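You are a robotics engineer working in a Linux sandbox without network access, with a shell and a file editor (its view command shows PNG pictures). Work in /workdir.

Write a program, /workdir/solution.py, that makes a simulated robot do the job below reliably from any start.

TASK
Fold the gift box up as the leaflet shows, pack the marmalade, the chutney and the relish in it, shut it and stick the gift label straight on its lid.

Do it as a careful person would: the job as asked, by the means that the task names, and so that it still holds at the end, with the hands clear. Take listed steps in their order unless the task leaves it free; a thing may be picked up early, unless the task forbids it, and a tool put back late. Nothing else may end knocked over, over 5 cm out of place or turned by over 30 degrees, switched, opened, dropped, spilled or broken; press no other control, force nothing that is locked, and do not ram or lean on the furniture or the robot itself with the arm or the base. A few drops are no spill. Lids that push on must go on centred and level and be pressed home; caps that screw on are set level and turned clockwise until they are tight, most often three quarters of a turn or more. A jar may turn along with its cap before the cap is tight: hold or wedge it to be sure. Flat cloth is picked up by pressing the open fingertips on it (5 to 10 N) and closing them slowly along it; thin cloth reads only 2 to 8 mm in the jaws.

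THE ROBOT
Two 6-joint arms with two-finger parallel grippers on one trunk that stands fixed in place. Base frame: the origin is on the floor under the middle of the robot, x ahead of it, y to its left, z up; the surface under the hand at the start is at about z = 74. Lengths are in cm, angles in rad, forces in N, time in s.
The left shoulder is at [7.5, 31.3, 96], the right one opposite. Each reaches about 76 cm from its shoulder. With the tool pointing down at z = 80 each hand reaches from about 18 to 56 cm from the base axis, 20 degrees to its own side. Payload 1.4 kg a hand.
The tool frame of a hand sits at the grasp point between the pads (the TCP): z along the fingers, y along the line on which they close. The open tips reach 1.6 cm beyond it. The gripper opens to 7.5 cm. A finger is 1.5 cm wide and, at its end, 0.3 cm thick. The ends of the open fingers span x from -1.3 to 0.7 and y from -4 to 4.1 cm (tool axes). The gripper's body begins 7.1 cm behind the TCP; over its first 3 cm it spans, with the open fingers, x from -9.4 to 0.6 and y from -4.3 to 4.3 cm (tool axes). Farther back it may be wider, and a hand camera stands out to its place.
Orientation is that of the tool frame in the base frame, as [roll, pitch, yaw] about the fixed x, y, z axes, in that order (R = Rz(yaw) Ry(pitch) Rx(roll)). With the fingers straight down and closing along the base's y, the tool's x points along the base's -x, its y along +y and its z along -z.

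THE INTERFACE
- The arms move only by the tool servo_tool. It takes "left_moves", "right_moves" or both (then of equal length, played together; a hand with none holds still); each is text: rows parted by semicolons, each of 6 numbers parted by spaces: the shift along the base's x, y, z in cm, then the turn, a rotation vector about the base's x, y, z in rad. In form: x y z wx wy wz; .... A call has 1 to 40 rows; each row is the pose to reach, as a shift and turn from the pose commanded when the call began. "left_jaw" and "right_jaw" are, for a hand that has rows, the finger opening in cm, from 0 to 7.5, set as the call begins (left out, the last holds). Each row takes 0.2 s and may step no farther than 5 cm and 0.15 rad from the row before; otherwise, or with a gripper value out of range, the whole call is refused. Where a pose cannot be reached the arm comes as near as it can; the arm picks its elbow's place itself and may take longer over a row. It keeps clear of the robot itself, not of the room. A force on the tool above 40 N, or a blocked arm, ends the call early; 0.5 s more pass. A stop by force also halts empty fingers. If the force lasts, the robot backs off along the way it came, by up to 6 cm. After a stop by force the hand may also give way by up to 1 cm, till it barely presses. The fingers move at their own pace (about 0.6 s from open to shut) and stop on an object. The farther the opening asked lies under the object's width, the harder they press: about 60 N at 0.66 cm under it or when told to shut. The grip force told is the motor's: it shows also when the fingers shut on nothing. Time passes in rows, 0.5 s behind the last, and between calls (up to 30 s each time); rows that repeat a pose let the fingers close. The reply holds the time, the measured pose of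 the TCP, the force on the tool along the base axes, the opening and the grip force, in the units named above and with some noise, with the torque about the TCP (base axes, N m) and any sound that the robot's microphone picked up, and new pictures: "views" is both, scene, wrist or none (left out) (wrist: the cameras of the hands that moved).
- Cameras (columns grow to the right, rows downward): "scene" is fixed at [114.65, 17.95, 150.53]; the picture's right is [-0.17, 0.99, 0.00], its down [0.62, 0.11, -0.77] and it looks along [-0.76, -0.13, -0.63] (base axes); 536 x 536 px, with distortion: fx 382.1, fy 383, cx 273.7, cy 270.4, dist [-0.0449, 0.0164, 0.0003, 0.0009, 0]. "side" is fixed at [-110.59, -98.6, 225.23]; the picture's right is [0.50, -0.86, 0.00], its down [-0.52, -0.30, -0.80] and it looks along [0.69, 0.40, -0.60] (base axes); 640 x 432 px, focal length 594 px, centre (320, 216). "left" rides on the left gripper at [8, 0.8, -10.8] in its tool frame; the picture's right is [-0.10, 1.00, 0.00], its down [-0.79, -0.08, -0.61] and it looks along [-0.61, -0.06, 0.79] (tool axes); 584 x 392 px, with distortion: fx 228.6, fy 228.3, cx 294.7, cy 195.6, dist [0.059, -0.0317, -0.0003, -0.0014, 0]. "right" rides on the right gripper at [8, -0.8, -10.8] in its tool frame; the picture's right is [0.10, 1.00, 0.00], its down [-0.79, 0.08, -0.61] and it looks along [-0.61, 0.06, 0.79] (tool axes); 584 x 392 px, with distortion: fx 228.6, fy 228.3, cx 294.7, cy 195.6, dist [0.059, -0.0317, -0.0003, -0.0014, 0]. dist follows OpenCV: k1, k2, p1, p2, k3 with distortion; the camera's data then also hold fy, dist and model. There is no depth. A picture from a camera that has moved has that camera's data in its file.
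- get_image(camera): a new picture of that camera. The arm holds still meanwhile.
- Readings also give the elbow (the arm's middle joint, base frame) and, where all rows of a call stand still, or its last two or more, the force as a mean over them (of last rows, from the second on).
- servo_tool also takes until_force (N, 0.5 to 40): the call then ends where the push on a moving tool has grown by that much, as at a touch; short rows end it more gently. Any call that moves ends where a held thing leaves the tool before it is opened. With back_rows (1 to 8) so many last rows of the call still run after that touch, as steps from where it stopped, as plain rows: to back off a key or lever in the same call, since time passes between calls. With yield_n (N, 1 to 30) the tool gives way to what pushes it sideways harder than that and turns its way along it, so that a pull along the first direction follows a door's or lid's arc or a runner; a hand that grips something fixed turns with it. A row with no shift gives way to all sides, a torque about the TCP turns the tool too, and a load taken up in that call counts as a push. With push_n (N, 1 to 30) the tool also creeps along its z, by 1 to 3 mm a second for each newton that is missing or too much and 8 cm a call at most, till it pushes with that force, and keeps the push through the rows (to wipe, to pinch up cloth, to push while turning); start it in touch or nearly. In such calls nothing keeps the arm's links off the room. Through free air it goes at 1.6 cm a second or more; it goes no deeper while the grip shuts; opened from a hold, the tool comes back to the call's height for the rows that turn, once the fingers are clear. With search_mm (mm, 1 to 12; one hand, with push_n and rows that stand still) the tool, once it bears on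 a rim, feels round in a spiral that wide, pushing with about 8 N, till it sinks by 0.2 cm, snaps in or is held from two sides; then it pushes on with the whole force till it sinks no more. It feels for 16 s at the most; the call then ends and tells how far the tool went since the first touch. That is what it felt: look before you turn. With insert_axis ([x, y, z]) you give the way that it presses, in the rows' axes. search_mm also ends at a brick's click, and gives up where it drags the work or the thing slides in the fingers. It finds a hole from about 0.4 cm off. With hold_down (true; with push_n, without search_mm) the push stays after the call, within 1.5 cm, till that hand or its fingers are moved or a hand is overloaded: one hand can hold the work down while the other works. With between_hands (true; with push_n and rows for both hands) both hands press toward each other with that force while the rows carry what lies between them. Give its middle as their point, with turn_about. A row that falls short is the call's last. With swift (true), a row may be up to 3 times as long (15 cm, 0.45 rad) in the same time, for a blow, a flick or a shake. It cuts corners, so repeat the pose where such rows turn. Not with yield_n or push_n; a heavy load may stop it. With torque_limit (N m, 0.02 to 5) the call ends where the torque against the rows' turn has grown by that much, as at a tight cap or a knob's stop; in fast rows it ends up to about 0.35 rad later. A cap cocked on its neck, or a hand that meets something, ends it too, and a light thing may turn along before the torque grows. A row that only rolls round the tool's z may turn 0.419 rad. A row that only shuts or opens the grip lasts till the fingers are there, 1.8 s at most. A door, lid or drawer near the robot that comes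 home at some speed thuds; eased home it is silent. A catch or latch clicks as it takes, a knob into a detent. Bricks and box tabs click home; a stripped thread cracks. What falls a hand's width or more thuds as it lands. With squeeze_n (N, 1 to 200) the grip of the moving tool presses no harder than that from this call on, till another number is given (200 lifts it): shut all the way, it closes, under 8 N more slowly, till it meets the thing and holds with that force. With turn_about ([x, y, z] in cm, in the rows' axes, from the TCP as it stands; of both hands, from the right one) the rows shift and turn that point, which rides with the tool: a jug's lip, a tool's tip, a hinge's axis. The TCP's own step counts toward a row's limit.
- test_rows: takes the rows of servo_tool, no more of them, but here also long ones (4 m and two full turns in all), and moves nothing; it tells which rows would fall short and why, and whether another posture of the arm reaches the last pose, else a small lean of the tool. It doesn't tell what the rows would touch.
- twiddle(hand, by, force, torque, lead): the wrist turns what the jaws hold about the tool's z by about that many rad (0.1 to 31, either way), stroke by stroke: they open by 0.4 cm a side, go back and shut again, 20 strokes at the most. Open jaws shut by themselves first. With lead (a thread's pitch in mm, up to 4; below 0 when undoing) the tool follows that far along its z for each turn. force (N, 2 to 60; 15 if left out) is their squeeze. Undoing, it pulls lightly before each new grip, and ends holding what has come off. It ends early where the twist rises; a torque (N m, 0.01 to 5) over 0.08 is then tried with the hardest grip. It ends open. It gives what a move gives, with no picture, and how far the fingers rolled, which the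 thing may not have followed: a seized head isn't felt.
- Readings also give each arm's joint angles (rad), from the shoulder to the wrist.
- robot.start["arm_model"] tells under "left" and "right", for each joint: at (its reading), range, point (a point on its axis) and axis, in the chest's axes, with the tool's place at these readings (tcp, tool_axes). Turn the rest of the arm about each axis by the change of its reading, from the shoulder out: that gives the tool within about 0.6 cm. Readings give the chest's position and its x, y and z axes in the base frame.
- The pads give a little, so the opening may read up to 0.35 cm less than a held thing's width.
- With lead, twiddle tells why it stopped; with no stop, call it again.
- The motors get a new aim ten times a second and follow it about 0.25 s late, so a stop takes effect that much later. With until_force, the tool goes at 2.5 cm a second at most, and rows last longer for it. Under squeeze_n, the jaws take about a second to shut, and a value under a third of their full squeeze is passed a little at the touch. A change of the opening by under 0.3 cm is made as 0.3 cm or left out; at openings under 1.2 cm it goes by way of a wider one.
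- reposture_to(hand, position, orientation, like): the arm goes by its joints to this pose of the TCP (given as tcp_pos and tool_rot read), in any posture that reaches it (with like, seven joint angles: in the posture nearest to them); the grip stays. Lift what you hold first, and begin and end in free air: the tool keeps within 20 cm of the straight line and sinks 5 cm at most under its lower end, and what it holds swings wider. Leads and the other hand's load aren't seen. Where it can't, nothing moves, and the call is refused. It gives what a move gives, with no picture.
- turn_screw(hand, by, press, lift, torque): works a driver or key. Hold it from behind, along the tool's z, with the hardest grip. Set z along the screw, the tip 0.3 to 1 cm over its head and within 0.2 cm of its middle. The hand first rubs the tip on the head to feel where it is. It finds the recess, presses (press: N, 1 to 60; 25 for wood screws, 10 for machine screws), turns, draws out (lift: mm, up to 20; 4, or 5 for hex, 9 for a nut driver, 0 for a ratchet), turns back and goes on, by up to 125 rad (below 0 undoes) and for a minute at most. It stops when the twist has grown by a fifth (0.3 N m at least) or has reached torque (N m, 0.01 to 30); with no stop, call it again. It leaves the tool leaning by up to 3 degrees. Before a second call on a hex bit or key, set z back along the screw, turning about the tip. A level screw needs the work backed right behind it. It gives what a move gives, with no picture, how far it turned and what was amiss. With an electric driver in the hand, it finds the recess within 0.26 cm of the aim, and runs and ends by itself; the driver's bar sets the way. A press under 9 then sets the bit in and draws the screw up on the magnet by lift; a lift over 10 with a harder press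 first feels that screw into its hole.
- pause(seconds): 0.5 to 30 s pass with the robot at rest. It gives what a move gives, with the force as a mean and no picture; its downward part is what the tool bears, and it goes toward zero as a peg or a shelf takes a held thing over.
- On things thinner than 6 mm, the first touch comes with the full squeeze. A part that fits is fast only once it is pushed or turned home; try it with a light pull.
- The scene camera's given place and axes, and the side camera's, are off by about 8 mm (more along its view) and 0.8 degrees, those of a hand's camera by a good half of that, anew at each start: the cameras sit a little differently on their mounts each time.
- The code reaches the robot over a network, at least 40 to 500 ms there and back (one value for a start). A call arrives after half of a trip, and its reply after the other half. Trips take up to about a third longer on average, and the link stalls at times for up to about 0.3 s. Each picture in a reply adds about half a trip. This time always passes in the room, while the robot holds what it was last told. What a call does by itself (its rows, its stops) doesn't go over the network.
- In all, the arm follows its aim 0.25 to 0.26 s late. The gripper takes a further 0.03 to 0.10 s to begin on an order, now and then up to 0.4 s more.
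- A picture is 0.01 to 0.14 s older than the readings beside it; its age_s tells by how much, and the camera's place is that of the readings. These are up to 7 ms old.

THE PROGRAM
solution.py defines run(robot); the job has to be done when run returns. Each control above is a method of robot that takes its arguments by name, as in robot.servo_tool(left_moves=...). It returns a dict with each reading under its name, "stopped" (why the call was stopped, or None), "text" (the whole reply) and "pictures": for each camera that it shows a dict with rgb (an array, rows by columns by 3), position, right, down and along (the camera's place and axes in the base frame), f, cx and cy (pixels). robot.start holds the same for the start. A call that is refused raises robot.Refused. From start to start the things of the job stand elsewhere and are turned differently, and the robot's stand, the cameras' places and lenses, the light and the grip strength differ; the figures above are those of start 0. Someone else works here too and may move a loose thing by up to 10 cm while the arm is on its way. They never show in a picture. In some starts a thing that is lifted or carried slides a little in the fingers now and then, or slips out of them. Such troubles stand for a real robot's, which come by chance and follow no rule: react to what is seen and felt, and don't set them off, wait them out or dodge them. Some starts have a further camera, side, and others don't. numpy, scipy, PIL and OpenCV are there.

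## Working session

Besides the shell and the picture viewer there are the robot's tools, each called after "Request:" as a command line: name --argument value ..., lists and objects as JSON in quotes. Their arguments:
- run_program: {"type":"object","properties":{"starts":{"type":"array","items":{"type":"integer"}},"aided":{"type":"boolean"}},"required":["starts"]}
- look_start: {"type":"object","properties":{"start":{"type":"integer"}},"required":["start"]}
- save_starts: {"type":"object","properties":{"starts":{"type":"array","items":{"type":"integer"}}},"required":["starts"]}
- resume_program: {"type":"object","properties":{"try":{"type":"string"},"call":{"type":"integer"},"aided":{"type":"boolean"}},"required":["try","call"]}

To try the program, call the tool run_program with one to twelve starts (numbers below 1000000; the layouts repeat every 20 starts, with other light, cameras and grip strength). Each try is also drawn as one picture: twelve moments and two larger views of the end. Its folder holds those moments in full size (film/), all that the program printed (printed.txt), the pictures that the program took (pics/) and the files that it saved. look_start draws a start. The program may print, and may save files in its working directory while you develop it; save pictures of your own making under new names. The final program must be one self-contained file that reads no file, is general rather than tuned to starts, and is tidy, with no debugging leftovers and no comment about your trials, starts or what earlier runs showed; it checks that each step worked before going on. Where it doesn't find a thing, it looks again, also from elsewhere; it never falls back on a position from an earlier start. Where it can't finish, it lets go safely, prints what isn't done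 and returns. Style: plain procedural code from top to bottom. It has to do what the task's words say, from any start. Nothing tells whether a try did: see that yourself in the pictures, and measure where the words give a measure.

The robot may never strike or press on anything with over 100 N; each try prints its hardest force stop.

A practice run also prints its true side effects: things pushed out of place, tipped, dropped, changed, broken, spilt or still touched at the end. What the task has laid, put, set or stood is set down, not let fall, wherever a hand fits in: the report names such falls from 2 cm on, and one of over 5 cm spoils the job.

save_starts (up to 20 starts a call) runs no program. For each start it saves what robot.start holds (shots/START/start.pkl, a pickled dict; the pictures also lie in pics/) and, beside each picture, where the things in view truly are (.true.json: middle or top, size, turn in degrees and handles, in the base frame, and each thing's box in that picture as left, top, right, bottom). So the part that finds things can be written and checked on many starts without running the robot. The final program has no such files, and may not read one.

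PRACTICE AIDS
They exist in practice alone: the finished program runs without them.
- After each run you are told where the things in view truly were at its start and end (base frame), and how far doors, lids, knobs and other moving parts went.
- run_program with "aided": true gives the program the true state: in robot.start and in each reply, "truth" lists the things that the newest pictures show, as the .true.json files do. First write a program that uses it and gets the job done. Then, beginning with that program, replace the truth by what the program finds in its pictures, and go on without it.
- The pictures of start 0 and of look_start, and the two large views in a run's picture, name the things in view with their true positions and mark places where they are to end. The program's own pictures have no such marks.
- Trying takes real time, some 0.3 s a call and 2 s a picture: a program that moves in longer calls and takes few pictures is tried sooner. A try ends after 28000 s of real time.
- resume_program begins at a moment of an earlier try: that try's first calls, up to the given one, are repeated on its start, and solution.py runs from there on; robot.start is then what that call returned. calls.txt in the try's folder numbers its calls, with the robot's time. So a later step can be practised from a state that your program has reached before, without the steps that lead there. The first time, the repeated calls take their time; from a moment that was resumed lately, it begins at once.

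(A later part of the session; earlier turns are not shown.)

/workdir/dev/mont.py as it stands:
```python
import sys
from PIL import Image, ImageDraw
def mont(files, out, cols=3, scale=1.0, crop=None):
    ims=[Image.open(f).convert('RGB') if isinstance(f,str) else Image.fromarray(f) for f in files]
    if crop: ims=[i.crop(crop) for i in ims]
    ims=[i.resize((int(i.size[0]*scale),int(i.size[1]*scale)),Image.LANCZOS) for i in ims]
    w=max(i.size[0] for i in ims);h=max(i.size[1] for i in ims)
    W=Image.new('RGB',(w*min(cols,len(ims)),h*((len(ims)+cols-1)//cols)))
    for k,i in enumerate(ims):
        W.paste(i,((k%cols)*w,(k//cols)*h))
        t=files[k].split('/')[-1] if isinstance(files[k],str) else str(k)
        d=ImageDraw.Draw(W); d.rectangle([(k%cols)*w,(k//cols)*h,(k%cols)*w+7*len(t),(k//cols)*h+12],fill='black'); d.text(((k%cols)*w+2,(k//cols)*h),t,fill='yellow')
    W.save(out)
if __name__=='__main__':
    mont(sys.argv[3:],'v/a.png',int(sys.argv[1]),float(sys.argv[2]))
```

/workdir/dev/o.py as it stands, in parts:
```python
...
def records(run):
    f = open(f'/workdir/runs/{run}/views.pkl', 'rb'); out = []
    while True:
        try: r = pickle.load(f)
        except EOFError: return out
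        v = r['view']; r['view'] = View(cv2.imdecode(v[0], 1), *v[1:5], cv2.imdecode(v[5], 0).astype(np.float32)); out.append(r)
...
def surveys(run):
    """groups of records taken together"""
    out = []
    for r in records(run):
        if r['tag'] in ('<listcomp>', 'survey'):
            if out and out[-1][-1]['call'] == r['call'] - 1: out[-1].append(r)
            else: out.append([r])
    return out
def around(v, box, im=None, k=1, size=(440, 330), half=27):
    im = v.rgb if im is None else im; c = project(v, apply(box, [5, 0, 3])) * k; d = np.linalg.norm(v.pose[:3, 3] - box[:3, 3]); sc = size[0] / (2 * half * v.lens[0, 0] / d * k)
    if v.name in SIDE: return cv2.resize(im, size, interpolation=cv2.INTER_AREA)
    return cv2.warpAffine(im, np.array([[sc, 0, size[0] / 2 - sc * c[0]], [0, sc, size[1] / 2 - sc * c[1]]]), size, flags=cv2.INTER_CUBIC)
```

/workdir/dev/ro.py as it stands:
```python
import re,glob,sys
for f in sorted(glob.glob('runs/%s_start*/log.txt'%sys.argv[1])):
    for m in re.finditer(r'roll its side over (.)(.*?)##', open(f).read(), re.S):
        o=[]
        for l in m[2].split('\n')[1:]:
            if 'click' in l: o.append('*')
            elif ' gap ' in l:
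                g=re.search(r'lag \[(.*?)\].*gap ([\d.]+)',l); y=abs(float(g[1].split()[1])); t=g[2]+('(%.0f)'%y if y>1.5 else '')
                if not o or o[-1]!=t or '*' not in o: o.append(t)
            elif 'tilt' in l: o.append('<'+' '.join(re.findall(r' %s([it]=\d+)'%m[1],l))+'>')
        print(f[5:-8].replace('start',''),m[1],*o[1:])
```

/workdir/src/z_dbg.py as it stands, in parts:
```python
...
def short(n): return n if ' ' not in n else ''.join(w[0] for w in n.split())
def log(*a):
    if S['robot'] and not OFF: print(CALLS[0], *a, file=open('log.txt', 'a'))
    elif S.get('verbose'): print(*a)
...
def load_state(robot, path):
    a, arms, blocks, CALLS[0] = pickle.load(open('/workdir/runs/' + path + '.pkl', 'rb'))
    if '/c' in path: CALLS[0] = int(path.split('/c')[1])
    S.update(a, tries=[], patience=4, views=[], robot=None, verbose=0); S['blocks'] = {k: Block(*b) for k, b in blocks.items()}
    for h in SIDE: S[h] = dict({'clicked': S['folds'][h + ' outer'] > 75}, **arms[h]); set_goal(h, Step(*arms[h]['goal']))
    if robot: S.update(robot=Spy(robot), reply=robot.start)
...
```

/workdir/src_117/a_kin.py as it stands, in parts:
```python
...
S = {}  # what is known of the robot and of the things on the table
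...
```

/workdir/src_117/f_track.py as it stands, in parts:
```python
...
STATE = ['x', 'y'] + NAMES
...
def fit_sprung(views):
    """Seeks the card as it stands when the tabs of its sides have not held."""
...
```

```bash
cd /workdir; cat > dev/sl.py <<'EOF'
import re,glob,sys
for f in sorted(sum([glob.glob('runs/%s_start*/log.txt'%a) for a in sys.argv[1:]], [])):
    t = open(f).read(); i = t.find('s shut_lid')
    if i < 0: continue
    before = re.findall(r'tuck=(\d+)\(61', t[:i])[-1:]; seg = t[i:]; seg = seg[:seg.find('\n', seg.find('##   >'))]
    seg = re.sub(r' +', ' ', seg).replace('[ ', '[')
    m = re.search(r'shut the lid (.) (\S+) \((\S+) (\S+) \S+ (z\S+)', seg); h = re.search(r'hold . \S+ \(\S+ (\S+)', seg)
    ats = re.findall(r'at \[(.*?)\] lag \[(.*?)\].*?F \[(.*?)\] gap ([\d.]+)', seg)
    r = lambda s: ' '.join('%.1f' % float(v) for v in s.split()[::2])
    print(f[5:-8].replace('start', ''), t.count('s shut_lid'), t.count('s press_lid'), before, m[1], m[4], m[5], 'h', h and h[1], '|'.join(r(a[0]) for a in ats[1:]), ats[0][3], ats[-1][2].split()[2], 'CLICK' * ('click' in seg), *re.findall(r'(?:lid|tuck)=\d+(?=\(9)', seg.split('\n')[-1]))
EOF
python3 dev/sl.py 113 114 116 117
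```

```text
113_26 1 0 ['52'] l 1.5 z+1-4-8 h -5.9 -3.9 10.3|-4.1 7.5|-0.9 6.3 4.48 7.  lid=85 tuck=97
113_28 1 0 [] l 1.5 z+1-4-8 h -3.9 -3.9 10.1|-4.2 7.2|-1.0 6.1 4.54 7.  lid=85
113_29 1 0 ['49'] l 1.5 z+1-4-8 h -3.9 -3.8 10.4|-4.2 7.4|-0.7 6.4 4.55 7. 
113_35 1 0 ['50'] l 1.5 z+1-4-8 h -3.9 -4.2 10.0|-4.2 7.1|-0.9 6.1 4.51 7. 
113_36 1 0 ['55'] l 1.5 z+1-4-8 h -5.9 -3.4 10.3|-3.8 7.4|-0.4 6.5 4.49 9. 
113_38 1 0 ['49'] l -0.5 z+1-6-7 h -1.9 -4.3 9.7|-4.1 6.9|-0.8 6.2 4.51 8.  lid=85
113_40 1 0 ['49'] l -0.5 z+1-6-7 h -1.9 -3.9 10.2|-4.1 7.4|-1.0 6.1 4.51 6.  lid=84
113_42 1 0 ['55'] l 1.5 z+1-6-7 h 0.2 -4.0 9.9|-4.3 7.2|-0.6 6.2 4.52 11. 
113_44 1 0 ['51'] l 1.5 z+1-6-7 h -1.9 -4.1 9.9|-4.0 7.6|-0.8 6.1 4.56 9. 
114_45 1 0 ['51'] l 1.5 z+1-4-8 h -3.9 -3.8 10.4|-4.0 7.5|-1.1 6.2 4.54 7. 
114_47 1 0 ['48'] l 1.5 z+1-4-8 h -1.8 -3.8 10.2|-4.1 7.6|-1.1 6.2 4.51 6.  lid=86
114_49 1 0 ['48'] l 1.5 z+1-4-8 h -3.9 -4.0 10.3|-4.2 7.3|-0.8 6.5 4.54 6.  lid=84
114_50 1 0 ['57'] l 1.5 z+1-4-8 h -3.9 -4.2 9.7|-4.4 7.1|-0.7 6.3 4.5 8. 
114_51 1 0 ['35'] l -0.5 z+1-6-7 h -3.8 -3.6 10.4|-4.2 7.8|-0.8 6.2 4.61 7.  lid=85
114_52 1 0 ['45'] l 1.5 z+1-4-8 h -1.9 -4.2 10.1|-4.3 7.2|-0.8 6.4 4.55 7.  lid=85
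114_53 1 0 ['48'] l -0.5 z+1-6-7 h 0.1 -4.0 10.1|-4.2 7.3|-1.1 6.1 4.58 9.  lid=84
114_54 1 0 [] l 1.5 z+1-4-8 h -3.8 -4.0 10.3|-4.2 7.3|-0.9 6.3 4.52 8.  lid=84 tuck=94
114_59 1 0 ['44'] l 1.5 z+1-4-8 h -3.9 -3.8 10.2|-4.0 7.5|-1.0 6.1 4.55 6.  lid=85
116_55 1 0 ['44'] l 1.5 z+1-4-8 h -1.9 -4.1 10.1|-4.3 7.1|-1.1 6.2 4.52 6. 
116_56 1 0 ['44'] l -0.5 z+1-6-7 h -3.9 -3.5 10.5|-3.7 8.1|-0.7 6.3 4.51 8. 
116_60 1 0 ['52'] l 1.5 z+1-6-7 h -1.9 -3.9 10.0|-4.2 7.4|-0.5 6.2 4.51 7.  lid=86
116_62 1 0 [] l -0.5 z+1-6-7 h -1.8 -3.7 9.9|-4.2 7.5|-0.5 6.4 4.64 11. 
116_66 1 0 ['43'] l 1.5 z+1-4-8 h -5.9 -4.2 10.1|-4.2 7.2|-1.1 6.2 4.54 6.  lid=86
116_68 1 0 ['51'] l 1.5 z+1-4-8 h -3.9 -4.1 10.1|-4.3 7.3|-1.1 6.1 4.56 7.  lid=95 tuck=84
116_72 1 0 ['47'] l 1.5 z+1-4-8 h -3.9 -4.2 10.3|-4.5 7.0|-0.8 6.5 4.5 9.  lid=85
116_77 1 0 ['43'] l 1.5 z+1-4-8 h -3.9 -4.3 9.8|-4.2 7.2|-1.2 6.2 4.48 7.  lid=84
116_81 1 0 ['4'] l 1.5 z+1-4-8 h -3.9 -3.9 10.1|-4.3 7.2|-1.1 5.9 4.49 7.  lid=85
117_100 1 0 ['55'] l 1.5 z+1-4-8 h -3.9 -4.2 10.0|-4.3 7.1|-0.9 6.1 4.55 7.  lid=85
117_102 1 0 ['57'] l 1.5 z+1-6-7 h 0.2 -4.1 10.0|-4.2 7.1|-0.8 6.4 4.59 7.  lid=86
117_103 4 0 ['47'] l 1.5 z+1-6-7 h -5.9 -4.9 9.4|-5.2 7.3|-1.3 6.8 4.56 15.  lid=53 tuck=37
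117_104 1 0 ['52'] l 1.5 z+1-4-8 h -3.9 -3.9 10.0|-4.2 7.2|-1.0 6.2 4.55 8. 
117_107 1 0 ['45'] l 1.5 z+1-4-8 h -1.8 -3.9 10.3|-4.3 7.3|-1.3 6.1 4.5 6. 
117_111 1 0 ['50'] l 1.5 z+1-4-8 h -5.9 -4.3 10.2|-4.2 7.2|-1.0 6.2 4.52 6. 
117_113 1 0 ['48'] l 1.5 z+1-4-8 h -3.9 -3.7 10.4|-4.2 7.5|-0.7 6.2 4.51 6. 
117_115 1 0 ['54'] l 1.5 z+1-4-8 h -5.9 -3.7 10.2|-4.1 7.5|-0.6 6.2 4.5 8.  lid=83
117_117 1 0 ['54'] l -0.5 z+1-4-8 h -3.9 -4.0 10.0|-4.2 7.3|-0.9 6.3 4.51 7.  lid=84 tuck=97
117_119 4 0 ['51'] r -1.5 z+3+4-7 h -0.1 -5.0 9.5|-5.0 6.7|-2.3 6.9 3.8 13.  lid=52 tuck=46
```

```bash
cd /workdir; for s in 100 104 107 111 113; do ./lg 117 $s 120 | grep -B3 -A9 's shut_lid' | grep ' at \[\|## >' | cut -d' ' -f2- ; echo; done; ls runs/117_start119/pics | tail -n 60 | head -30 | tr '\n' ' '
```

```text
at [3.59 0.88 16.92] lag [-0.46 0.12 -0.46] rot [-0. 1. 0.] F [2. -1. 6.] gap 0.0 46.0
## > q0.49 39 1 11 (-0.1 -0.2 1) tuck=55(61)
at [-4.87 2.2 12.58] lag [0.2 -0.2 0.16] rot [-1. -0. -1.] F [4. -3. 3.] gap 4.55 0.1
at [-4.15 2.28 10.02] lag [0.44 -0.28 0.55] rot [-1. -1. 0.] F [-4. -2. 5.] gap 4.55 1.7
at [-4.31 2.3 7.06] lag [-0.71 -0.3 -0.45] rot [-0. 2. -1.] F [2. -1. 2.] gap 4.59 1.7
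at [-0.94 2.35 6.11] lag [-0.01 -0.35 0.53] rot [-1. -0. -0.] F [2. -1. 7.] gap 7.22 1.3
## > q0.52 38 1 10 (-0.0 0.0 -2) lid=85(91)

at [3.14 1.12 16.96] lag [-0.05 -0.12 -0.38] rot [-0. 0. 0.] F [-0. 0. 7.] gap 0.0 38.6
## > q0.51 41 -0 4 (0.1 -0.3 1) tuck=52(61)
at [-4.78 2.19 12.57] lag [0.11 -0.19 0.17] rot [-0. -0. -0.] F [4. -3. 2.] gap 4.55 0.2
at [-3.94 2.22 10. ] lag [0.23 -0.22 0.57] rot [-1. 0. 0.] F [-7. 3. 3.] gap 4.58 1.5
at [-4.22 2.15 7.23] lag [-0.79 -0.15 -0.62] rot [-0. 2. -1.] F [-0. -2. 3.] gap 4.61 3.4
at [-1.02 2.08 6.25] lag [0.07 -0.08 0.4 ] rot [-0. 0. -0.] F [2. -2. 8.] gap 7.25 1.5
## > q0.52 40 -0 3 (-0.3 0.1 -0) 

at [3.07 1.01 16.66] lag [0.01 -0.01 -0.05] rot [0. 0. -0.] F [-1. -1. 7.] gap 0.0 38.5
## > q0.44 43 5 -2 (0.5 -0.4 1) lid=-12(-8) tuck=45(61)
at [-4.8 2.14 12.47] lag [0.13 -0.14 0.27] rot [-0. -1. -0.] F [5. -2. 2.] gap 4.5 0.1
at [-3.87 2.24 10.31] lag [0.16 -0.24 0.27] rot [-1. 0. 0.] F [-8. 1. 2.] gap 4.52 1.0
at [-4.35 2.24 7.32] lag [-0.67 -0.24 -0.71] rot [-1. 1. -0.] F [1. -1. 4.] gap 4.58 3.2
at [-1.26 2.04 6.1 ] lag [0.31 -0.04 0.54] rot [-0. -1. 0.] F [2. -2. 6.] gap 7.2 2.0
## > q0.54 43 5 -1 (-0.2 -0.1 0) 

at [1.91 0.96 16.69] lag [-0.15 0.04 -0.67] rot [-0. 1. -0.] F [1. -1. 8.] gap 0.0 44.4
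## > q0.50 38 -1 2 (-0.1 -0.3 1) lid=-9(0) tuck=50(61)
at [-4.99 2.3 12.37] lag [0.32 -0.3 0.37] rot [-0. -1. -1.] F [3. -3. 1.] gap 4.52 0.2
at [-4.31 2.22 10.23] lag [0.6 -0.22 0.35] rot [-1. -1. 0.] F [-8. 2. 4.] gap 4.52 1.5
at [-4.19 2.47 7.19] lag [-0.83 -0.47 -0.59] rot [-1. 2. -1.] F [1. -1. 3.] gap 4.56 2.0
at [-0.96 2.14 6.2 ] lag [0.01 -0.14 0.45] rot [-0. -0. -0.] F [1. -0. 6.] gap 7.22 1.3
## > q0.48 39 -1 -1 (0.0 0.0 -4) 

at [3.61 0.83 17.22] lag [-0.38 0.17 -0.65] rot [-1. 1. 0.] F [3. -3. 10.] gap 0.0 45.3
## > q0.43 39 -2 13 (-0.2 -0.2 1) tuck=48(61)
at [-4.58 2.02 12.56] lag [-0.09 -0.02 0.18] rot [-0. -0. -0.] F [2. -2. 4.] gap 4.51 0.2
at [-3.74 2.09 10.38] lag [0.03 -0.09 0.2 ] rot [-0. -0. 0.] F [-3. -1. 6.] gap 4.53 0.5
at [-4.15 2.06 7.51] lag [-0.87 -0.06 -0.9 ] rot [0. 2. -1.] F [-1. -1. 5.] gap 4.55 2.9
at [-0.67 2.21 6.18] lag [-0.28 -0.21 0.46] rot [-0. 0. -0.] F [2. -1. 6.] gap 7.2 1.1
## > q0.53 38 -2 12 (-0.3 0.1 -1) rw=76(103)

701_right.json 701_right.png 702_scene.json 702_scene.png 703_side.json 703_side.png 706_left.json 706_left.png 707_scene.json 707_scene.png 708_side.json 708_side.png 715_left.json 715_left.png 716_right.json 716_right.png 717_scene.json 717_scene.png 718_side.json 718_side.png 721_left.json 721_left.png 722_scene.json 722_scene.png 723_side.json 723_side.png 726_right.json 726_right.png 727_scene.json 727_scene.png 
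```

```bash
cd /workdir; sed -n '779,782p' runs/117_start103/calls.txt | cut -c1-200; ls runs/117_start103/film runs/117_start119/film | tr '\n' ' '; for s in 100 102 104 107 111 113 115 117; do ./lg 117 $s 120 | grep -A9 's shut_lid' | grep 'hold' ; done; cat > dev/t20.py <<'EOF'
exec(open('dev/o.py').read())
ims = []
for run, calls in [('117_start103', (777, 778, 790, 791)), ('117_start119', (647, 648, 660, 661))]:
    for r in records(run):
        if r['call'] in calls: ims.append(around(r['view'], r['box'], half=20))
Image.fromarray(np.vstack([np.hstack(ims[:4]), np.hstack(ims[4:])])).save('v1.png')
EOF
python3 - < dev/t20.py
```

```text
779 1581.9 s get_image
780 1583.7 s servo_tool
781 1585.9 s servo_tool
782 1588.8 s servo_tool
runs/117_start103/film: 00_0s.png 01_224s.png 02_622s.png 03_837s.png 04_1091s.png 05_1264s.png 06_1382s.png 07_1433s.png 08_1582s.png 09_1636s.png 10_1692s.png 11_1704s.png  runs/117_start119/film: 00_0s.png 01_144s.png 02_478s.png 03_670s.png 04_897s.png 05_1047s.png 06_1156s.png 07_1319s.png 08_1368s.png 09_1396s.png 10_1427s.png 11_1453s.png 649 hold r -0.06 (6.7 -3.9 4.4 z-0+5-7 x-8-4-3)
787 hold r 0.08 (6.7 0.2 4.4 z-1+6-7 x-8-3-1)
625 hold r 0.07 (6.7 -3.9 4.4 z-1+5-7 x-7-5-3)
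641 hold r 0.06 (6.7 -1.8 4.4 z-1+6-7 x-9-2-1)
667 hold r 0.11 (6.6 -5.9 4.4 z-2+4-8 x-9-0+2)
660 hold r -0.09 (6.7 -3.9 4.4 z-0+5-7 x-8-4-3)
727 hold r -0.10 (6.7 -5.9 4.4 z-0+5-7 x-8-4-3)
592 hold r 0.08 (6.7 -3.9 4.4 z-1+5-7 x-7-5-3)
```

View /workdir/v1.png

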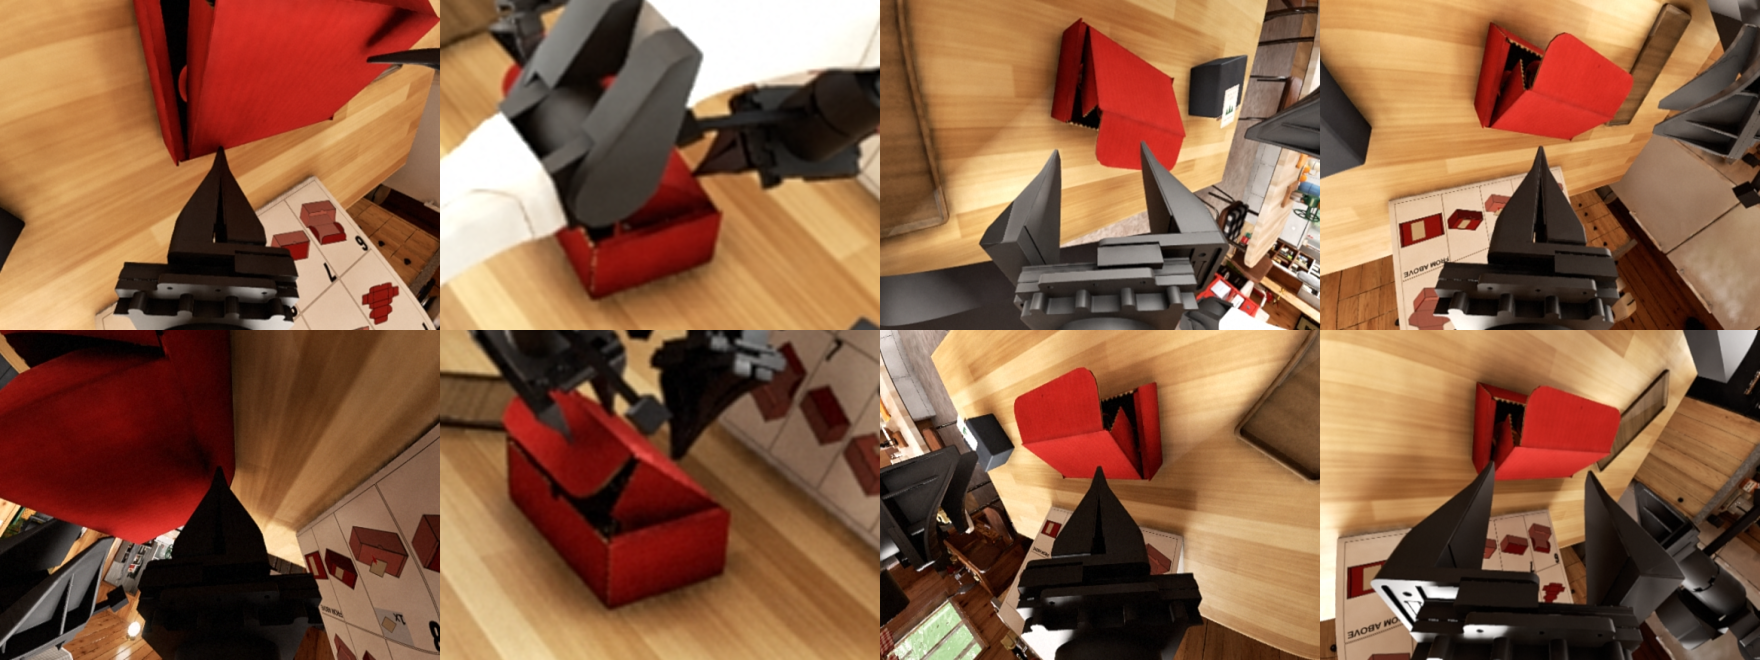

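```bash
cd /workdir; ./lg 117 102 140 | grep -B4 -A1 '!! stop' | grep -v glance | cut -c1-135; ./lg 117 102 140 | tail -32 | grep -v 'glance\|labelled' | head -22
```

```text
370 ## 769s raise_side r 
370 raise its side r 0.79 (-4.6 -21.8 2.4 z+6+2-7 x-2+9-0)
370 hold l 0.61 (0.0 0.9 0.3 z+1-3-9 x-9+0-1)
376 !! stopped in row 13 (right hand): the force on the tool passed its limit at 4 [-0.04 0.41 0. 2.92 -0.76 1.44 1.51]
378 ## 787s TROUBLE a move ended early: stopped in row 13 (right hand): the force on the tool passed its limit at 47 N (the readings ar
--
386 ## 795s raise_side r 
386 raise its side r 0.85 (-4.7 -21.8 2.6 z+6+2-7 x-2+9-0)
386 hold l 0.61 (0.0 0.9 0.3 z+1-3-9 x-9+0-1)
392 !! stopped in row 13 (right hand): the force on the tool passed its limit at 4 [-0.04 0.39 0. 2.92 -0.74 1.44 1.51]
394 ## 811s TROUBLE a move ended early: stopped in row 13 (right hand): the force on the tool passed its limit at 46 N (the readings ar
--
402 ## 819s raise_side r 
402 raise its side r 0.79 (-4.6 -21.8 2.4 z+6+2-7 x-2+9-0)
402 hold l 0.61 (0.0 0.9 0.3 z+1-3-9 x-9+0-1)
408 !! stopped in row 13 (right hand): the force on the tool passed its limit at 4 [-0.04 0.41 0. 2.92 -0.77 1.44 1.51]
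410 ## 835s TROUBLE a move ended early: stopped in row 13 (right hand): the force on the tool passed its limit at 47 N (the readings ar
--
823 at at [-17.55 -48.53 8.4 ] lag [-0.04 0.61 -0.35] rot [1. 0. 1.] F [-2. 2. 3.] gap 4.46 0.0
824 soft at [-17.64 -48.44 7.93] lag [0.05 0.52 0.12] rot [-0. -0. 1.] F [-4. 3. 3.] gap 0.57 19.4
825 shut at [-17.71 -48.39 7.87] lag [0.12 0.48 0.18] rot [-0. -0. 1.] F [-7. 4. 3.] gap 0.46 58.8
826 peeled at [-19.08 -46.89 10.45] lag [2.6 -2.03 5.6 ] rot [-8. -9. 2.] F [1. -1. -16.] gap 0.41 59.1
827 !! stopped in row 4 (right hand): the force on the tool passed its limit at 84 [-0.89 -0.01 0. 2.62 -0.09 1.4 1.32]
829 ## 1650s TROUBLE a move ended early: stopped in row 4 (right hand): the force on the tool passed its limit at 84 N (the readings ar
823 at at [-17.55 -48.53 8.4 ] lag [-0.04 0.61 -0.35] rot [1. 0. 1.] F [-2. 2. 3.] gap 4.46 0.0
824 soft at [-17.64 -48.44 7.93] lag [0.05 0.52 0.12] rot [-0. -0. 1.] F [-4. 3. 3.] gap 0.57 19.4
825 shut at [-17.71 -48.39 7.87] lag [0.12 0.48 0.18] rot [-0. -0. 1.] F [-7. 4. 3.] gap 0.46 58.8
826 peeled at [-19.08 -46.89 10.45] lag [2.6 -2.03 5.6 ] rot [-8. -9. 2.] F [1. -1. -16.] gap 0.41 59.1
827 !! stopped in row 4 (right hand): the force on the tool passed its limit at 84 [-0.89 -0.01 0. 2.62 -0.09 1.4 1.32]
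829 ## 1650s TROUBLE a move ended early: stopped in row 4 (right hand): the force on the tool passed its limit at 84 N (the readings are fro
836 ## > q0.51 43 -3 10 (0.0 0.0 -0) lid=84(90)
836 ## 1657s move_label r 
838 label 0.028235678 
840 label -0.045110267 
842 label -0.032146543 
844 label -0.05716847 
844 ## 1675s TROUBLE the label is not to be found
851 ## > q0.55 43 -3 10 (0.0 -0.0 0) 
851 ## 1681s move_label r 
853 label 0.08043455 
855 label -0.055894546 
857 label -0.024513993 
859 label -0.05952716 
859 ## 1700s TROUBLE the label is not to be found
866 ## > q0.57 43 -3 10 (-0.0 0.0 -0) 
866 ## 1706s move_label r 
```

```bash
cd /workdir; for s in 118 116; do ./lg 117 $s 130 | grep '##\|no room' | tail -34 | head -27 | cut -d' ' -f1,3-; echo; done
```

```text
302 550s fold_ear r rfe
319 > q0.65 36 -3 4 (0.0 0.0 -0) 
319 room: the left hand has no room to fold the left back ear
319 586s move [36. 0. 24.] c0.8 n5
333 > q0.62 36 0 20 (0.1 -0.0 -4) 
333 618s fold_ear l lbe
351 > q0.64 36 0 20 (0.0 -0.0 0) back=50(54)
351 room: the left hand has no room to hold the walls up
351 room: the left hand has no room to raise its side
351 654s move [32. 3. -24.] c0.8 n19
366 > q0.55 32 2 -15 (-0.1 -0.8 9) ri=-8(10) ro=8(-0) rw=-6(0)
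366 room: the right hand has no room to raise its side
366 710s raise_side l 
388 > q0.61 32 2 -15 (0.0 0.1 1) li=20(14) ri=10(-8) ro=-0(8) rw=-0(-6)
388 room: the right hand has no room to hold the walls up
388 787s move [38. -15. -8.] c0.1 n3
403 > q0.62 39 -15 -8 (0.9 -0.1 -0) back=57(52) lo=36(40) lid=7(11) ri=5(10)
403 825s close_side l 
429 > q0.56 39 -16 -8 (0.4 -0.3 -0) back=84(90) rbe=85(90) rfe=93(86) ri=-5(5)
459 > q0.51 37 -15 -6 (-1.8 -0.1 2) back=63(84) front=76(89) lo=81(90) rbe=71(85) rfe=86(93) ri=7(-5) rw=-6(-0)
459 941s fold_ear r rbe
465 956s TROUBLE no finished wall is in the hand
475 > q0.51 37 -21 -6 (-0.0 -6.2 0) front=80(76) lbe=69(90) lid=-15(-21) tuck=-5(-0)
475 room: the left hand has no room to roll its side over
475 room: the left hand has no room to hold the walls up
482 > q0.49 37 -22 -6 (-0.0 -0.0 0) 
482 room: the left hand has no room to roll its side over

370 > q0.60 42 -9 49 (-0.0 0.0 -0) back=50(65)
370 704s fold_ear r rfe
388 > q0.63 42 -9 49 (0.0 0.1 -0) rfe=90(83)
388 room: the right hand has no room to fold the right back ear
388 743s move [40. -12. 0.] c0.8 n1
403 > q0.66 43 -12 13 (3.5 0.3 13) back=55(51) ri=15(21)
403 774s fold_ear r rbe
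421 > q0.62 43 -12 12 (-0.0 -0.1 -0) lid=4(8) rbe=87(83)
421 room: the left hand has no room to hold the walls up
421 814s move [40. -12. -8.] c0.1 n1
435 > q0.64 42 -12 0 (1.7 0.0 8) 
435 room: the right hand has no room to raise its side
435 845s move [40. -12. -8.] c0.1 n41
449 > q0.63 41 -12 -5 (0.7 0.1 3) 
449 881s raise_side l 
471 > q0.63 41 -12 -5 (0.1 0.0 -0) li=22(13)
471 927s close_side l 
497 > q0.67 41 -12 -5 (0.3 -0.3 -0) back=86(90) lfe=74(85) lo=33(40)
497 984s TROUBLE the left hand has no room to roll its side over
507 > q0.62 41 -12 -5 (0.0 0.1 0) back=66(86) front=70(90) lfe=84(74) rbe=87(93)
507 995s close_side l 
525 > q0.64 41 -13 -6 (0.0 -0.3 -0) lbe=88(83) rbe=85(90)
568 > q0.51 42 -16 -1 (0.8 -3.0 5) back=67(90) front=69(90) lbe=83(88) lt=96(90) lid=-24(-21)
568 room: the left hand has no room to roll its side over
568 room: the right hand has no room to raise its side
575 > q0.58 42 -16 -0 (-0.1 0.1 0) lo=94(90) lid=-20(-24)
575 room: the left hand has no room to roll its side over
```

```bash
cd /workdir; python3 dev/ro.py 117 | cut -c1-150; grep -h -A2 'roll its side over' runs/117_start11[68]/log.txt | sed -E 's/ +/ /g' | cut -c1-170; ./lg 117 102 140 | grep -B8 '823 at' | cut -c1-120; cat > dev/t20.py <<'EOF'
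exec(open('dev/o.py').read())
ims = []
for run, calls in [('117_start118', (456, 457, 472, 473)), ('117_start116', (565, 566, 567)), ('117_start102', (835,))]:
    for r in records(run):
        if r['call'] in calls: ims.append(around(r['view'], r['box'], half=24 if '102' not in run else 50))
Image.fromarray(np.vstack([np.hstack(ims[:4]), np.hstack(ims[4:])])).save('v2.png')
EOF
python3 - < dev/t20.py
```

```text
117_100 l 0.85 1.29 0.85 1.18 1.33 1.44 0.85 1.18 1.37 1.44 0.85 1.22 * 1.52 1.44 0.85 * 1.26 1.44
117_100 r 1.89 1.52 1.29 0.96(3) * 1.41(4) 1.33 0.89 1.07(2) 1.41(2)
117_102 l 0.84 1.27 0.84 1.22 1.54 1.43 0.84 1.24 1.57 1.27 0.81 1.24 1.59 1.4 0.81 1.24 1.62 1.43 0.84 1.27 1.59 1.43 0.84 1.24 1.62 1.43 0.81 1.27 1
117_102 l 0.81 1.43 0.84 1.24 * 1.59 1.38 0.84 1.27 * 1.57
117_102 r 1.86 1.3 1.13 * 0.95(3) 1.35(5) 1.35 0.86 1.08(2) 1.43(2)
117_103 l 0.84 1.39 0.85 * 1.27 1.6 1.43 0.88 1.25 1.46
117_103 r 1.81 1.53 1.39 0.98(3) * 1.5(4) 1.41 0.87 1.11(2) 1.51(2)
117_104 l 1.8 1.62 1.45 1.1 * 1.42 1.39 0.87 1.16 1.33
117_104 r 0.87 1.39 0.81 1.22 * 2.12 1.36 0.84 1.25 * 2.12
117_107 l 1.69 1.51 1.3 1.07 * 1.35 1.33 0.91 1.17 1.38
117_107 r 1.82 1.51 1.35 1.33(3) * 1.59(3) 1.38 0.86 1.09(2) 1.33
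117_111 r 0.82 1.44 0.9 1.29 * 1.64 1.4 0.82 * 1.29 1.52
117_111 l 1.83 1.56 1.36 1.36(2) 1.64(4) * 1.4 0.86 * 1.09(2) 1.36(2) 1.4 0.9 1.05(2) 1.29(2)
117_113 l 1.84 1.63 1.52 1.63 1.54 1.43 0.87 * 1.24 1.5 1.38 0.87 1.2 1.36
117_113 r 1.89 1.52 1.27 0.97(3) * 1.4(4) 1.38 0.87 1.13(2) 1.5(2)
117_115 l 0.83 1.4 0.86 1.26 1.51 1.44 0.86 1.26 1.51 1.26 0.83 1.3 1.55 1.26 0.83 1.26 1.48 1.44 0.83 1.22 1.44 1.33 0.83 1.26 1.51 1.37 0.83 1.22 1.
117_115 l 0.83 1.44 0.86 1.26 * 1.51 1.44 0.86 1.15 1.33
117_115 r 1.87 1.66 1.55 1.51(3) * 1.66(4) 1.4 0.86 1.15 1.48
117_116 l
117_116 l 3.6 3.41 3.41 3.46 3.48 3.41 3.41 3.46 3.48 3.43 3.43 3.48 3.48 3.43 3.43 3.48 3.48 3.43 3.43 3.46 3.46 3.43 3.43 3.43 3.43 3.43 3.41 3.43 3
117_117 l 1.93 1.66 1.47 1.51 1.48 * 1.36 0.85 * 1.27 1.5 1.43 0.87 1.27 1.51
117_117 r 1.88 1.5 1.27 0.97(3) * 1.59(3) 1.44 0.87 1.14 1.48
117_118 l 1.6 1.48 1.28 1.37 1.42 * 1.22 0.85 1.19 1.51 1.42 0.85 1.21 1.49
117_119 l 0.86 1.39 0.86 1.16 * 1.42 0.86 * 1.25 1.49
117_119 r 1.98 1.49 1.32 0.92(3) * 1.22(4) 1.39 0.86 0.92(3) * 1.32(4)
497 roll its side over l -0.56 (-0.0 13.8 6.3 z+6-5-5 x-7-4-4) (-1.5 9.5 3.8 z+6+0-7 x-7-0-6) (-1.5 9.4 5.6 z+6+0-7 x-7+0-6)
497 tight: step 11 of 15 front#35 0.45
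497 ## 984s TROUBLE the left hand has no room to roll its side over
507 ## > q0.62 41 -12 -5 (0.0 0.1 0) back=66(86) front=70(90) lfe=84(74) rbe=87(93)
507 ## 995s close_side l 
--
525 roll its side over l -0.35 (0.0 13.8 6.3 z+6-5-5 x-7-4-4) (-1.5 9.5 3.8 z+6+0-7 x-7-0-6) (-1.5 9.4 5.6 z+6+0-7 x-7+0-6)
525 tight: step 11 of 15 front#35 0.47
528 at [-0.26 9.94 4.54] lag [-1.24 0.28 -0.9 ] rot [ 1. 2. -0.] F [1. 5. 4.] gap 4.46 7.1
--
568 no room: the left hand has no room to roll its side over
568 no room: the right hand has no room to raise its side
575 ## > q0.58 42 -16 -0 (-0.1 0.1 0) lo=94(90) lid=-20(-24)
575 no room: the left hand has no room to roll its side over
575 no room: the right hand has no room to raise its side
582 ## > q0.59 42 -16 -0 (-0.0 0.0 0) 
582 no room: the left hand has no room to roll its side over
582 no room: the right hand has no room to raise its side
589 ## > q0.59 42 -16 -0 (0.0 -0.0 0) 
589 no room: the left hand has no room to roll its side over
589 no room: the right hand has no room to raise its side
591 {'reposture_to': (64, 100), 'servo_tool': (316, 2810), 'left': (60, 86), 'right': (50, 71), 'scene': (57, 100), 'side': (44, 58)}
--
429 roll its side over l 0.08 (0.0 13.8 6.3 z+6-5-5 x-7-4-4) (-1.5 9.5 3.8 z+6-0-7 x-7-0-6) (-1.5 9.4 5.6 z+6+0-7 x-7+0-6)
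429 tight: step 7 of 15 front#13 0.08
432 at [-0.8 9.79 3.94] lag [-0.7 0.43 -0.3 ] rot [ 2. 1. -0.] F [-2. 5. 4.] gap 4.37 1.2
--
475 no room: the left hand has no room to roll its side over
475 no room: the left hand has no room to hold the walls up
482 ## > q0.49 37 -22 -6 (-0.0 -0.0 0) 
482 no room: the left hand has no room to roll its side over
482 no room: the left hand has no room to hold the walls up
489 ## > q0.50 37 -22 -6 (0.0 0.0 0) front=84(80)
489 no room: the left hand has no room to roll its side over
489 no room: the left hand has no room to hold the walls up
496 ## > q0.50 37 -22 -6 (-0.0 -0.0 0) 
496 no room: the left hand has no room to roll its side over
496 no room: the left hand has no room to hold the walls up
498 {'reposture_to': (57, 92), 'servo_tool': (261, 2407), 'left': (52, 81), 'right': (45, 63), 'scene': (48, 72), 'side': (35, 39)}
811 slide at [4.92 -9.53 6.86] lag [0. -0.31 -0.14] rot [-0. 0. -1.] F [-1. 4. 11.] gap 0.0 32.2
819 ## > q0.52 43 -3 10 (0.8 0.1 -6) lid=84(90)
819 labelled -0.07831861 [0.19 -3.38 6.62] 5.249999999999999
819 ## 1619s move_label r 
821 label 0.717161 
821 nip (0, 1)
821 take the label r 1.46 (-17.6 -47.9 8.0 z+6-5-5 x+6+7+0)
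821 lay the label r 0.69 (-1.0 -2.2 10.8 z+7-0-6 x+0+9+0)
823 at at [-17.55 -48.53 8.4 ] lag [-0.04 0.61 -0.35] rot [1. 0. 1.] F [-2. 2. 3.] gap 4.46 0.0
```

View /workdir/v2.png

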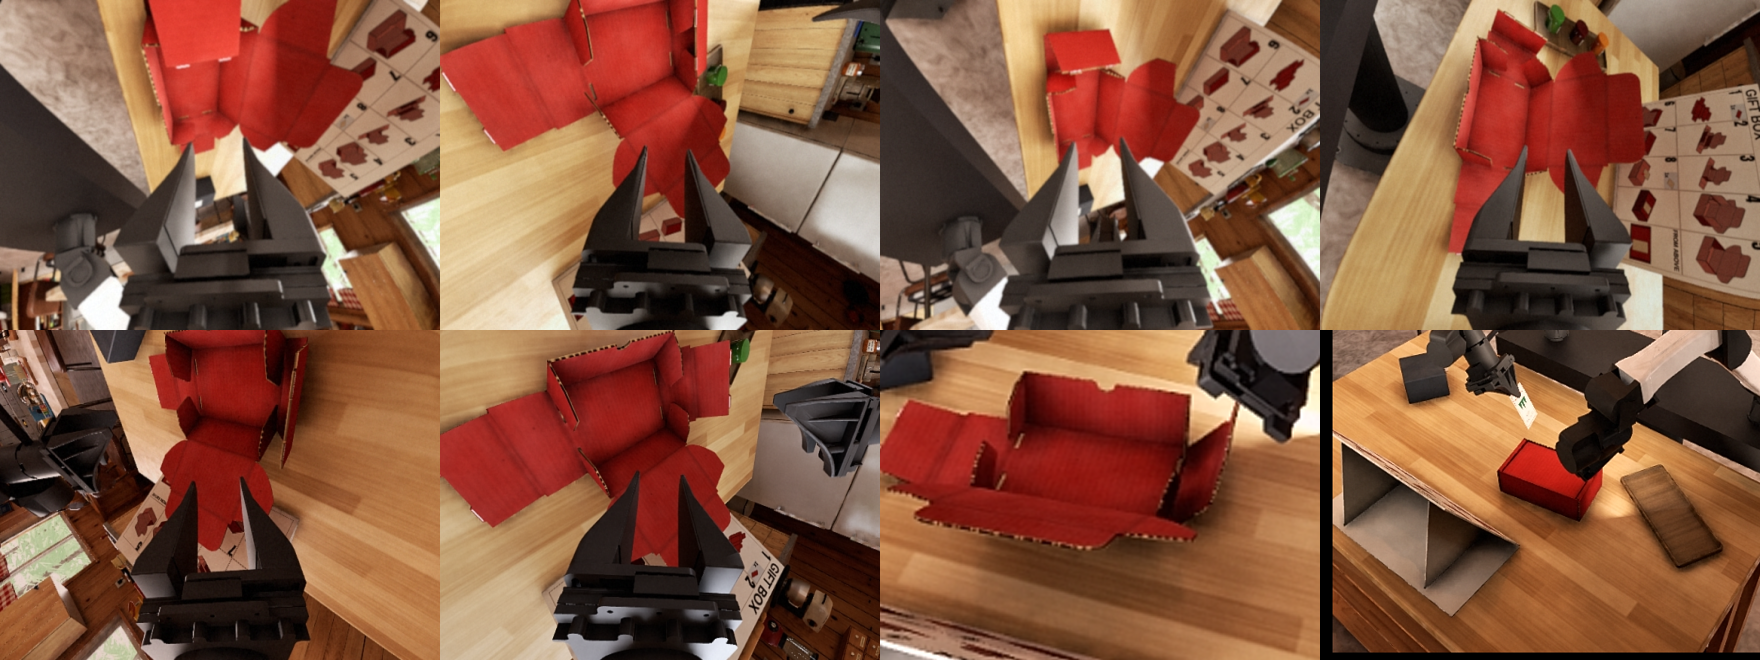

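```bash
cd /workdir; cat > dev/ro2.py <<'EOF'
import re,glob,sys,collections
G = collections.defaultdict(list); W = []
for f in sorted(sum([glob.glob('runs/%s_start*/log.txt'%a) for a in sys.argv[1:]], [])):
    t = re.sub(' +', ' ', open(f).read()); ms = [m for m in re.finditer(r'roll its side over (.) (\S+) \(.*?\) \((\S+) \S+ \S+ z(..)\S+ x(..)\S+\)(.*?)## > (.*?)\n', t, re.S) if ' gap ' in m[6]]
    for k, m in enumerate(ms):
        again = any(n[1] == m[1] for n in ms[k + 1:]) or (k == len(ms) - 1 and 'move_jar' not in t); first = all(n[1] == m[1] for n in ms[:k])
        G[(first, m[4], m[5][0])].append(('X' + f[7:-8].replace('start', '') + '@' if again else '') + m[3])
        if first: W.append(('X' if again else 'ok', 'click' in m[6], m[7][:5], ' '.join(re.findall(r'(?:back|front|%s[oti])=-?\d+' % m[1], m[7]))))
for k in sorted(G): print(k, dict(collections.Counter(G[k])))
print([w[3] for w in W if w[0] == 'ok' and w[3]]); print([w[1:] for w in W if w[0] == 'X'])
EOF
python3 dev/ro2.py 113 114 116 117; grep -h 'soft at\|shut at' runs/11[67]_*/log.txt | sed -E 's/.*gap ([0-9.]+) .*/\1/' | tr '\n' ' '; grep -h 'peeled at' runs/11[67]_*/log.txt | sed -E 's/.*lag (\[[^]]*\]).*/\1/; s/ +/ /g' | tr '\n' ' '
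```

```text
(False, '+3', '-') {'X3_29@0.0': 1, 'X3_40@0.0': 1, '0.0': 8, '-0.0': 3}
(False, '+4', '-') {'X3_26@0.0': 1, 'X3_28@0.0': 1, 'X3_35@0.0': 1, 'X3_36@0.0': 1, 'X3_37@0.0': 1, 'X3_37@-0.0': 1, 'X3_38@0.0': 1, 'X3_42@-0.0': 1, 'X3_43@0.0': 1, 'X3_44@-0.0': 1, '0.0': 12, 'X4_57@0.0': 2, '-0.0': 3, '-1.5': 1}
(False, '+5', '-') {'X3_32@1.0': 1}
(False, '+6', '-') {'-0.0': 2}
(True, '+2', '-') {'0.0': 3, '-1.5': 1}
(True, '+3', '-') {'0.0': 2, '1.0': 1, '-0.0': 1, '-1.5': 1}
(True, '+5', '-') {'-0.0': 3, '-1.0': 3, '-1.5': 2, 'X6_62@-0.0': 1, '0.0': 1, '1.0': 1}
(True, '+6', '-') {'-0.0': 12, '0.0': 9, '-1.5': 1, 'X4_59@-0.0': 1, 'X6_56@-1.5': 1, '1.5': 1, 'X7_102@0.0': 1, 'X7_115@1.5': 1, 'X7_116@-1.5': 1, 'X7_118@-1.5': 1}
['back=91', 'back=90', 'back=87', 'back=87', 'back=88', 'back=87', 'back=91', 'back=87', 'back=90 rt=83', 'back=92 lt=85', 'back=86', 'back=86', 'back=87 front=87', 'back=87', 'back=91', 'back=90', 'back=87', 'back=87', 'back=87', 'back=91', 'front=91', 'back=86', 'back=86', 'back=87', 'front=87', 'back=91 front=88']
[(False, 'q0.68', 'back=66 front=75 li=67 lo=52 lt=43'), (False, 'q0.58', 'back=66 front=78 li=67 lo=52 lt=39'), (False, 'q0.63', 'back=61 front=78 li=68 lo=53 lt=41'), (False, 'q0.60', 'back=60 front=76 li=74 lo=53 lt=36'), (False, 'q0.69', 'back=59 front=75 li=67 lo=47 lt=43'), (False, 'q0.51', 'back=67 front=69 lt=96'), (True, 'q0.51', 'back=63 front=76 lo=81')]
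0.04 0.04 0.03 0.03 0.03 0.03 0.02 0.02 0.04 0.04 0.03 0.03 0.03 0.03 0.03 0.03 0.03 0.03 0.04 0.04 0.57 0.46 0.03 0.03 0.03 0.03 0.04 0.04 0.05 0.05 0.04 0.04 0.03 0.03 [ 0.17 0.02 -0.16] [-0.11 0.37 -0.02] [-0.36 -0.21 -0.16] [-0.15 -0.09 0.12] [-0.13 0.39 -0.04] [0.17 0.05 0.34] [ 0.2 0.18 -0.02] [-0.4 0.11 -0.35] [-0.4 -0.23 -0.02] [-0.29 -0.29 0.17] [ 2.6 -2.03 5.6 ] [0.01 0.12 0.02] [-0.01 0.22 -0.12] [0.05 0.03 0.05] [ 0.02 0.34 -0.13] [ 0.01 -0.17 0.28] [-0.32 -0.19 0.03] 
```

```bash
cd /workdir; cat > dev/t21.py <<'EOF'
exec(open('dev/o.py').read())
for run, st, calls in [('117_start118', 455, (456, 472, 479)), ('117_start116', 564, (565, 572))]:
    load_state(None, run + '/c%d' % st)
    for g in surveys(run):
        if g[0]['call'] in calls:
            S['box'], S['folds'] = g[0]['box'], dict(g[0]['folds']); state, fit = fit_sprung([r['view'] for r in g])
            print(run, g[0]['call'], '%.2f' % fit, {short(n): round(a) for n, a in zip(STATE, state) if 'left' in n or n in ('front', 'back')})
EOF
OMP_NUM_THREADS=1 python3 - < dev/t21.py
```

```text
117_start118 456 0.58 {'front': 76, 'back': 61, 'lfe': 86, 'lbe': 79, 'lw': 0, 'lo': 54, 'lt': 38, 'li': 68}
117_start118 472 0.61 {'front': 75, 'back': 61, 'lfe': 91, 'lbe': 65, 'lw': 0, 'lo': 21, 'lt': 38, 'li': 51}
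117_start118 479 0.57 {'front': 76, 'back': 62, 'lfe': 90, 'lbe': 65, 'lw': 0, 'lo': 23, 'lt': 22, 'li': 65}
117_start116 565 0.62 {'front': 69, 'back': 64, 'lfe': 85, 'lbe': 83, 'lw': 0, 'lo': 51, 'lt': 0, 'li': 27}
117_start116 572 0.65 {'front': 69, 'back': 64, 'lfe': 85, 'lbe': 83, 'lw': 0, 'lo': 51, 'lt': 0, 'li': 29}
```

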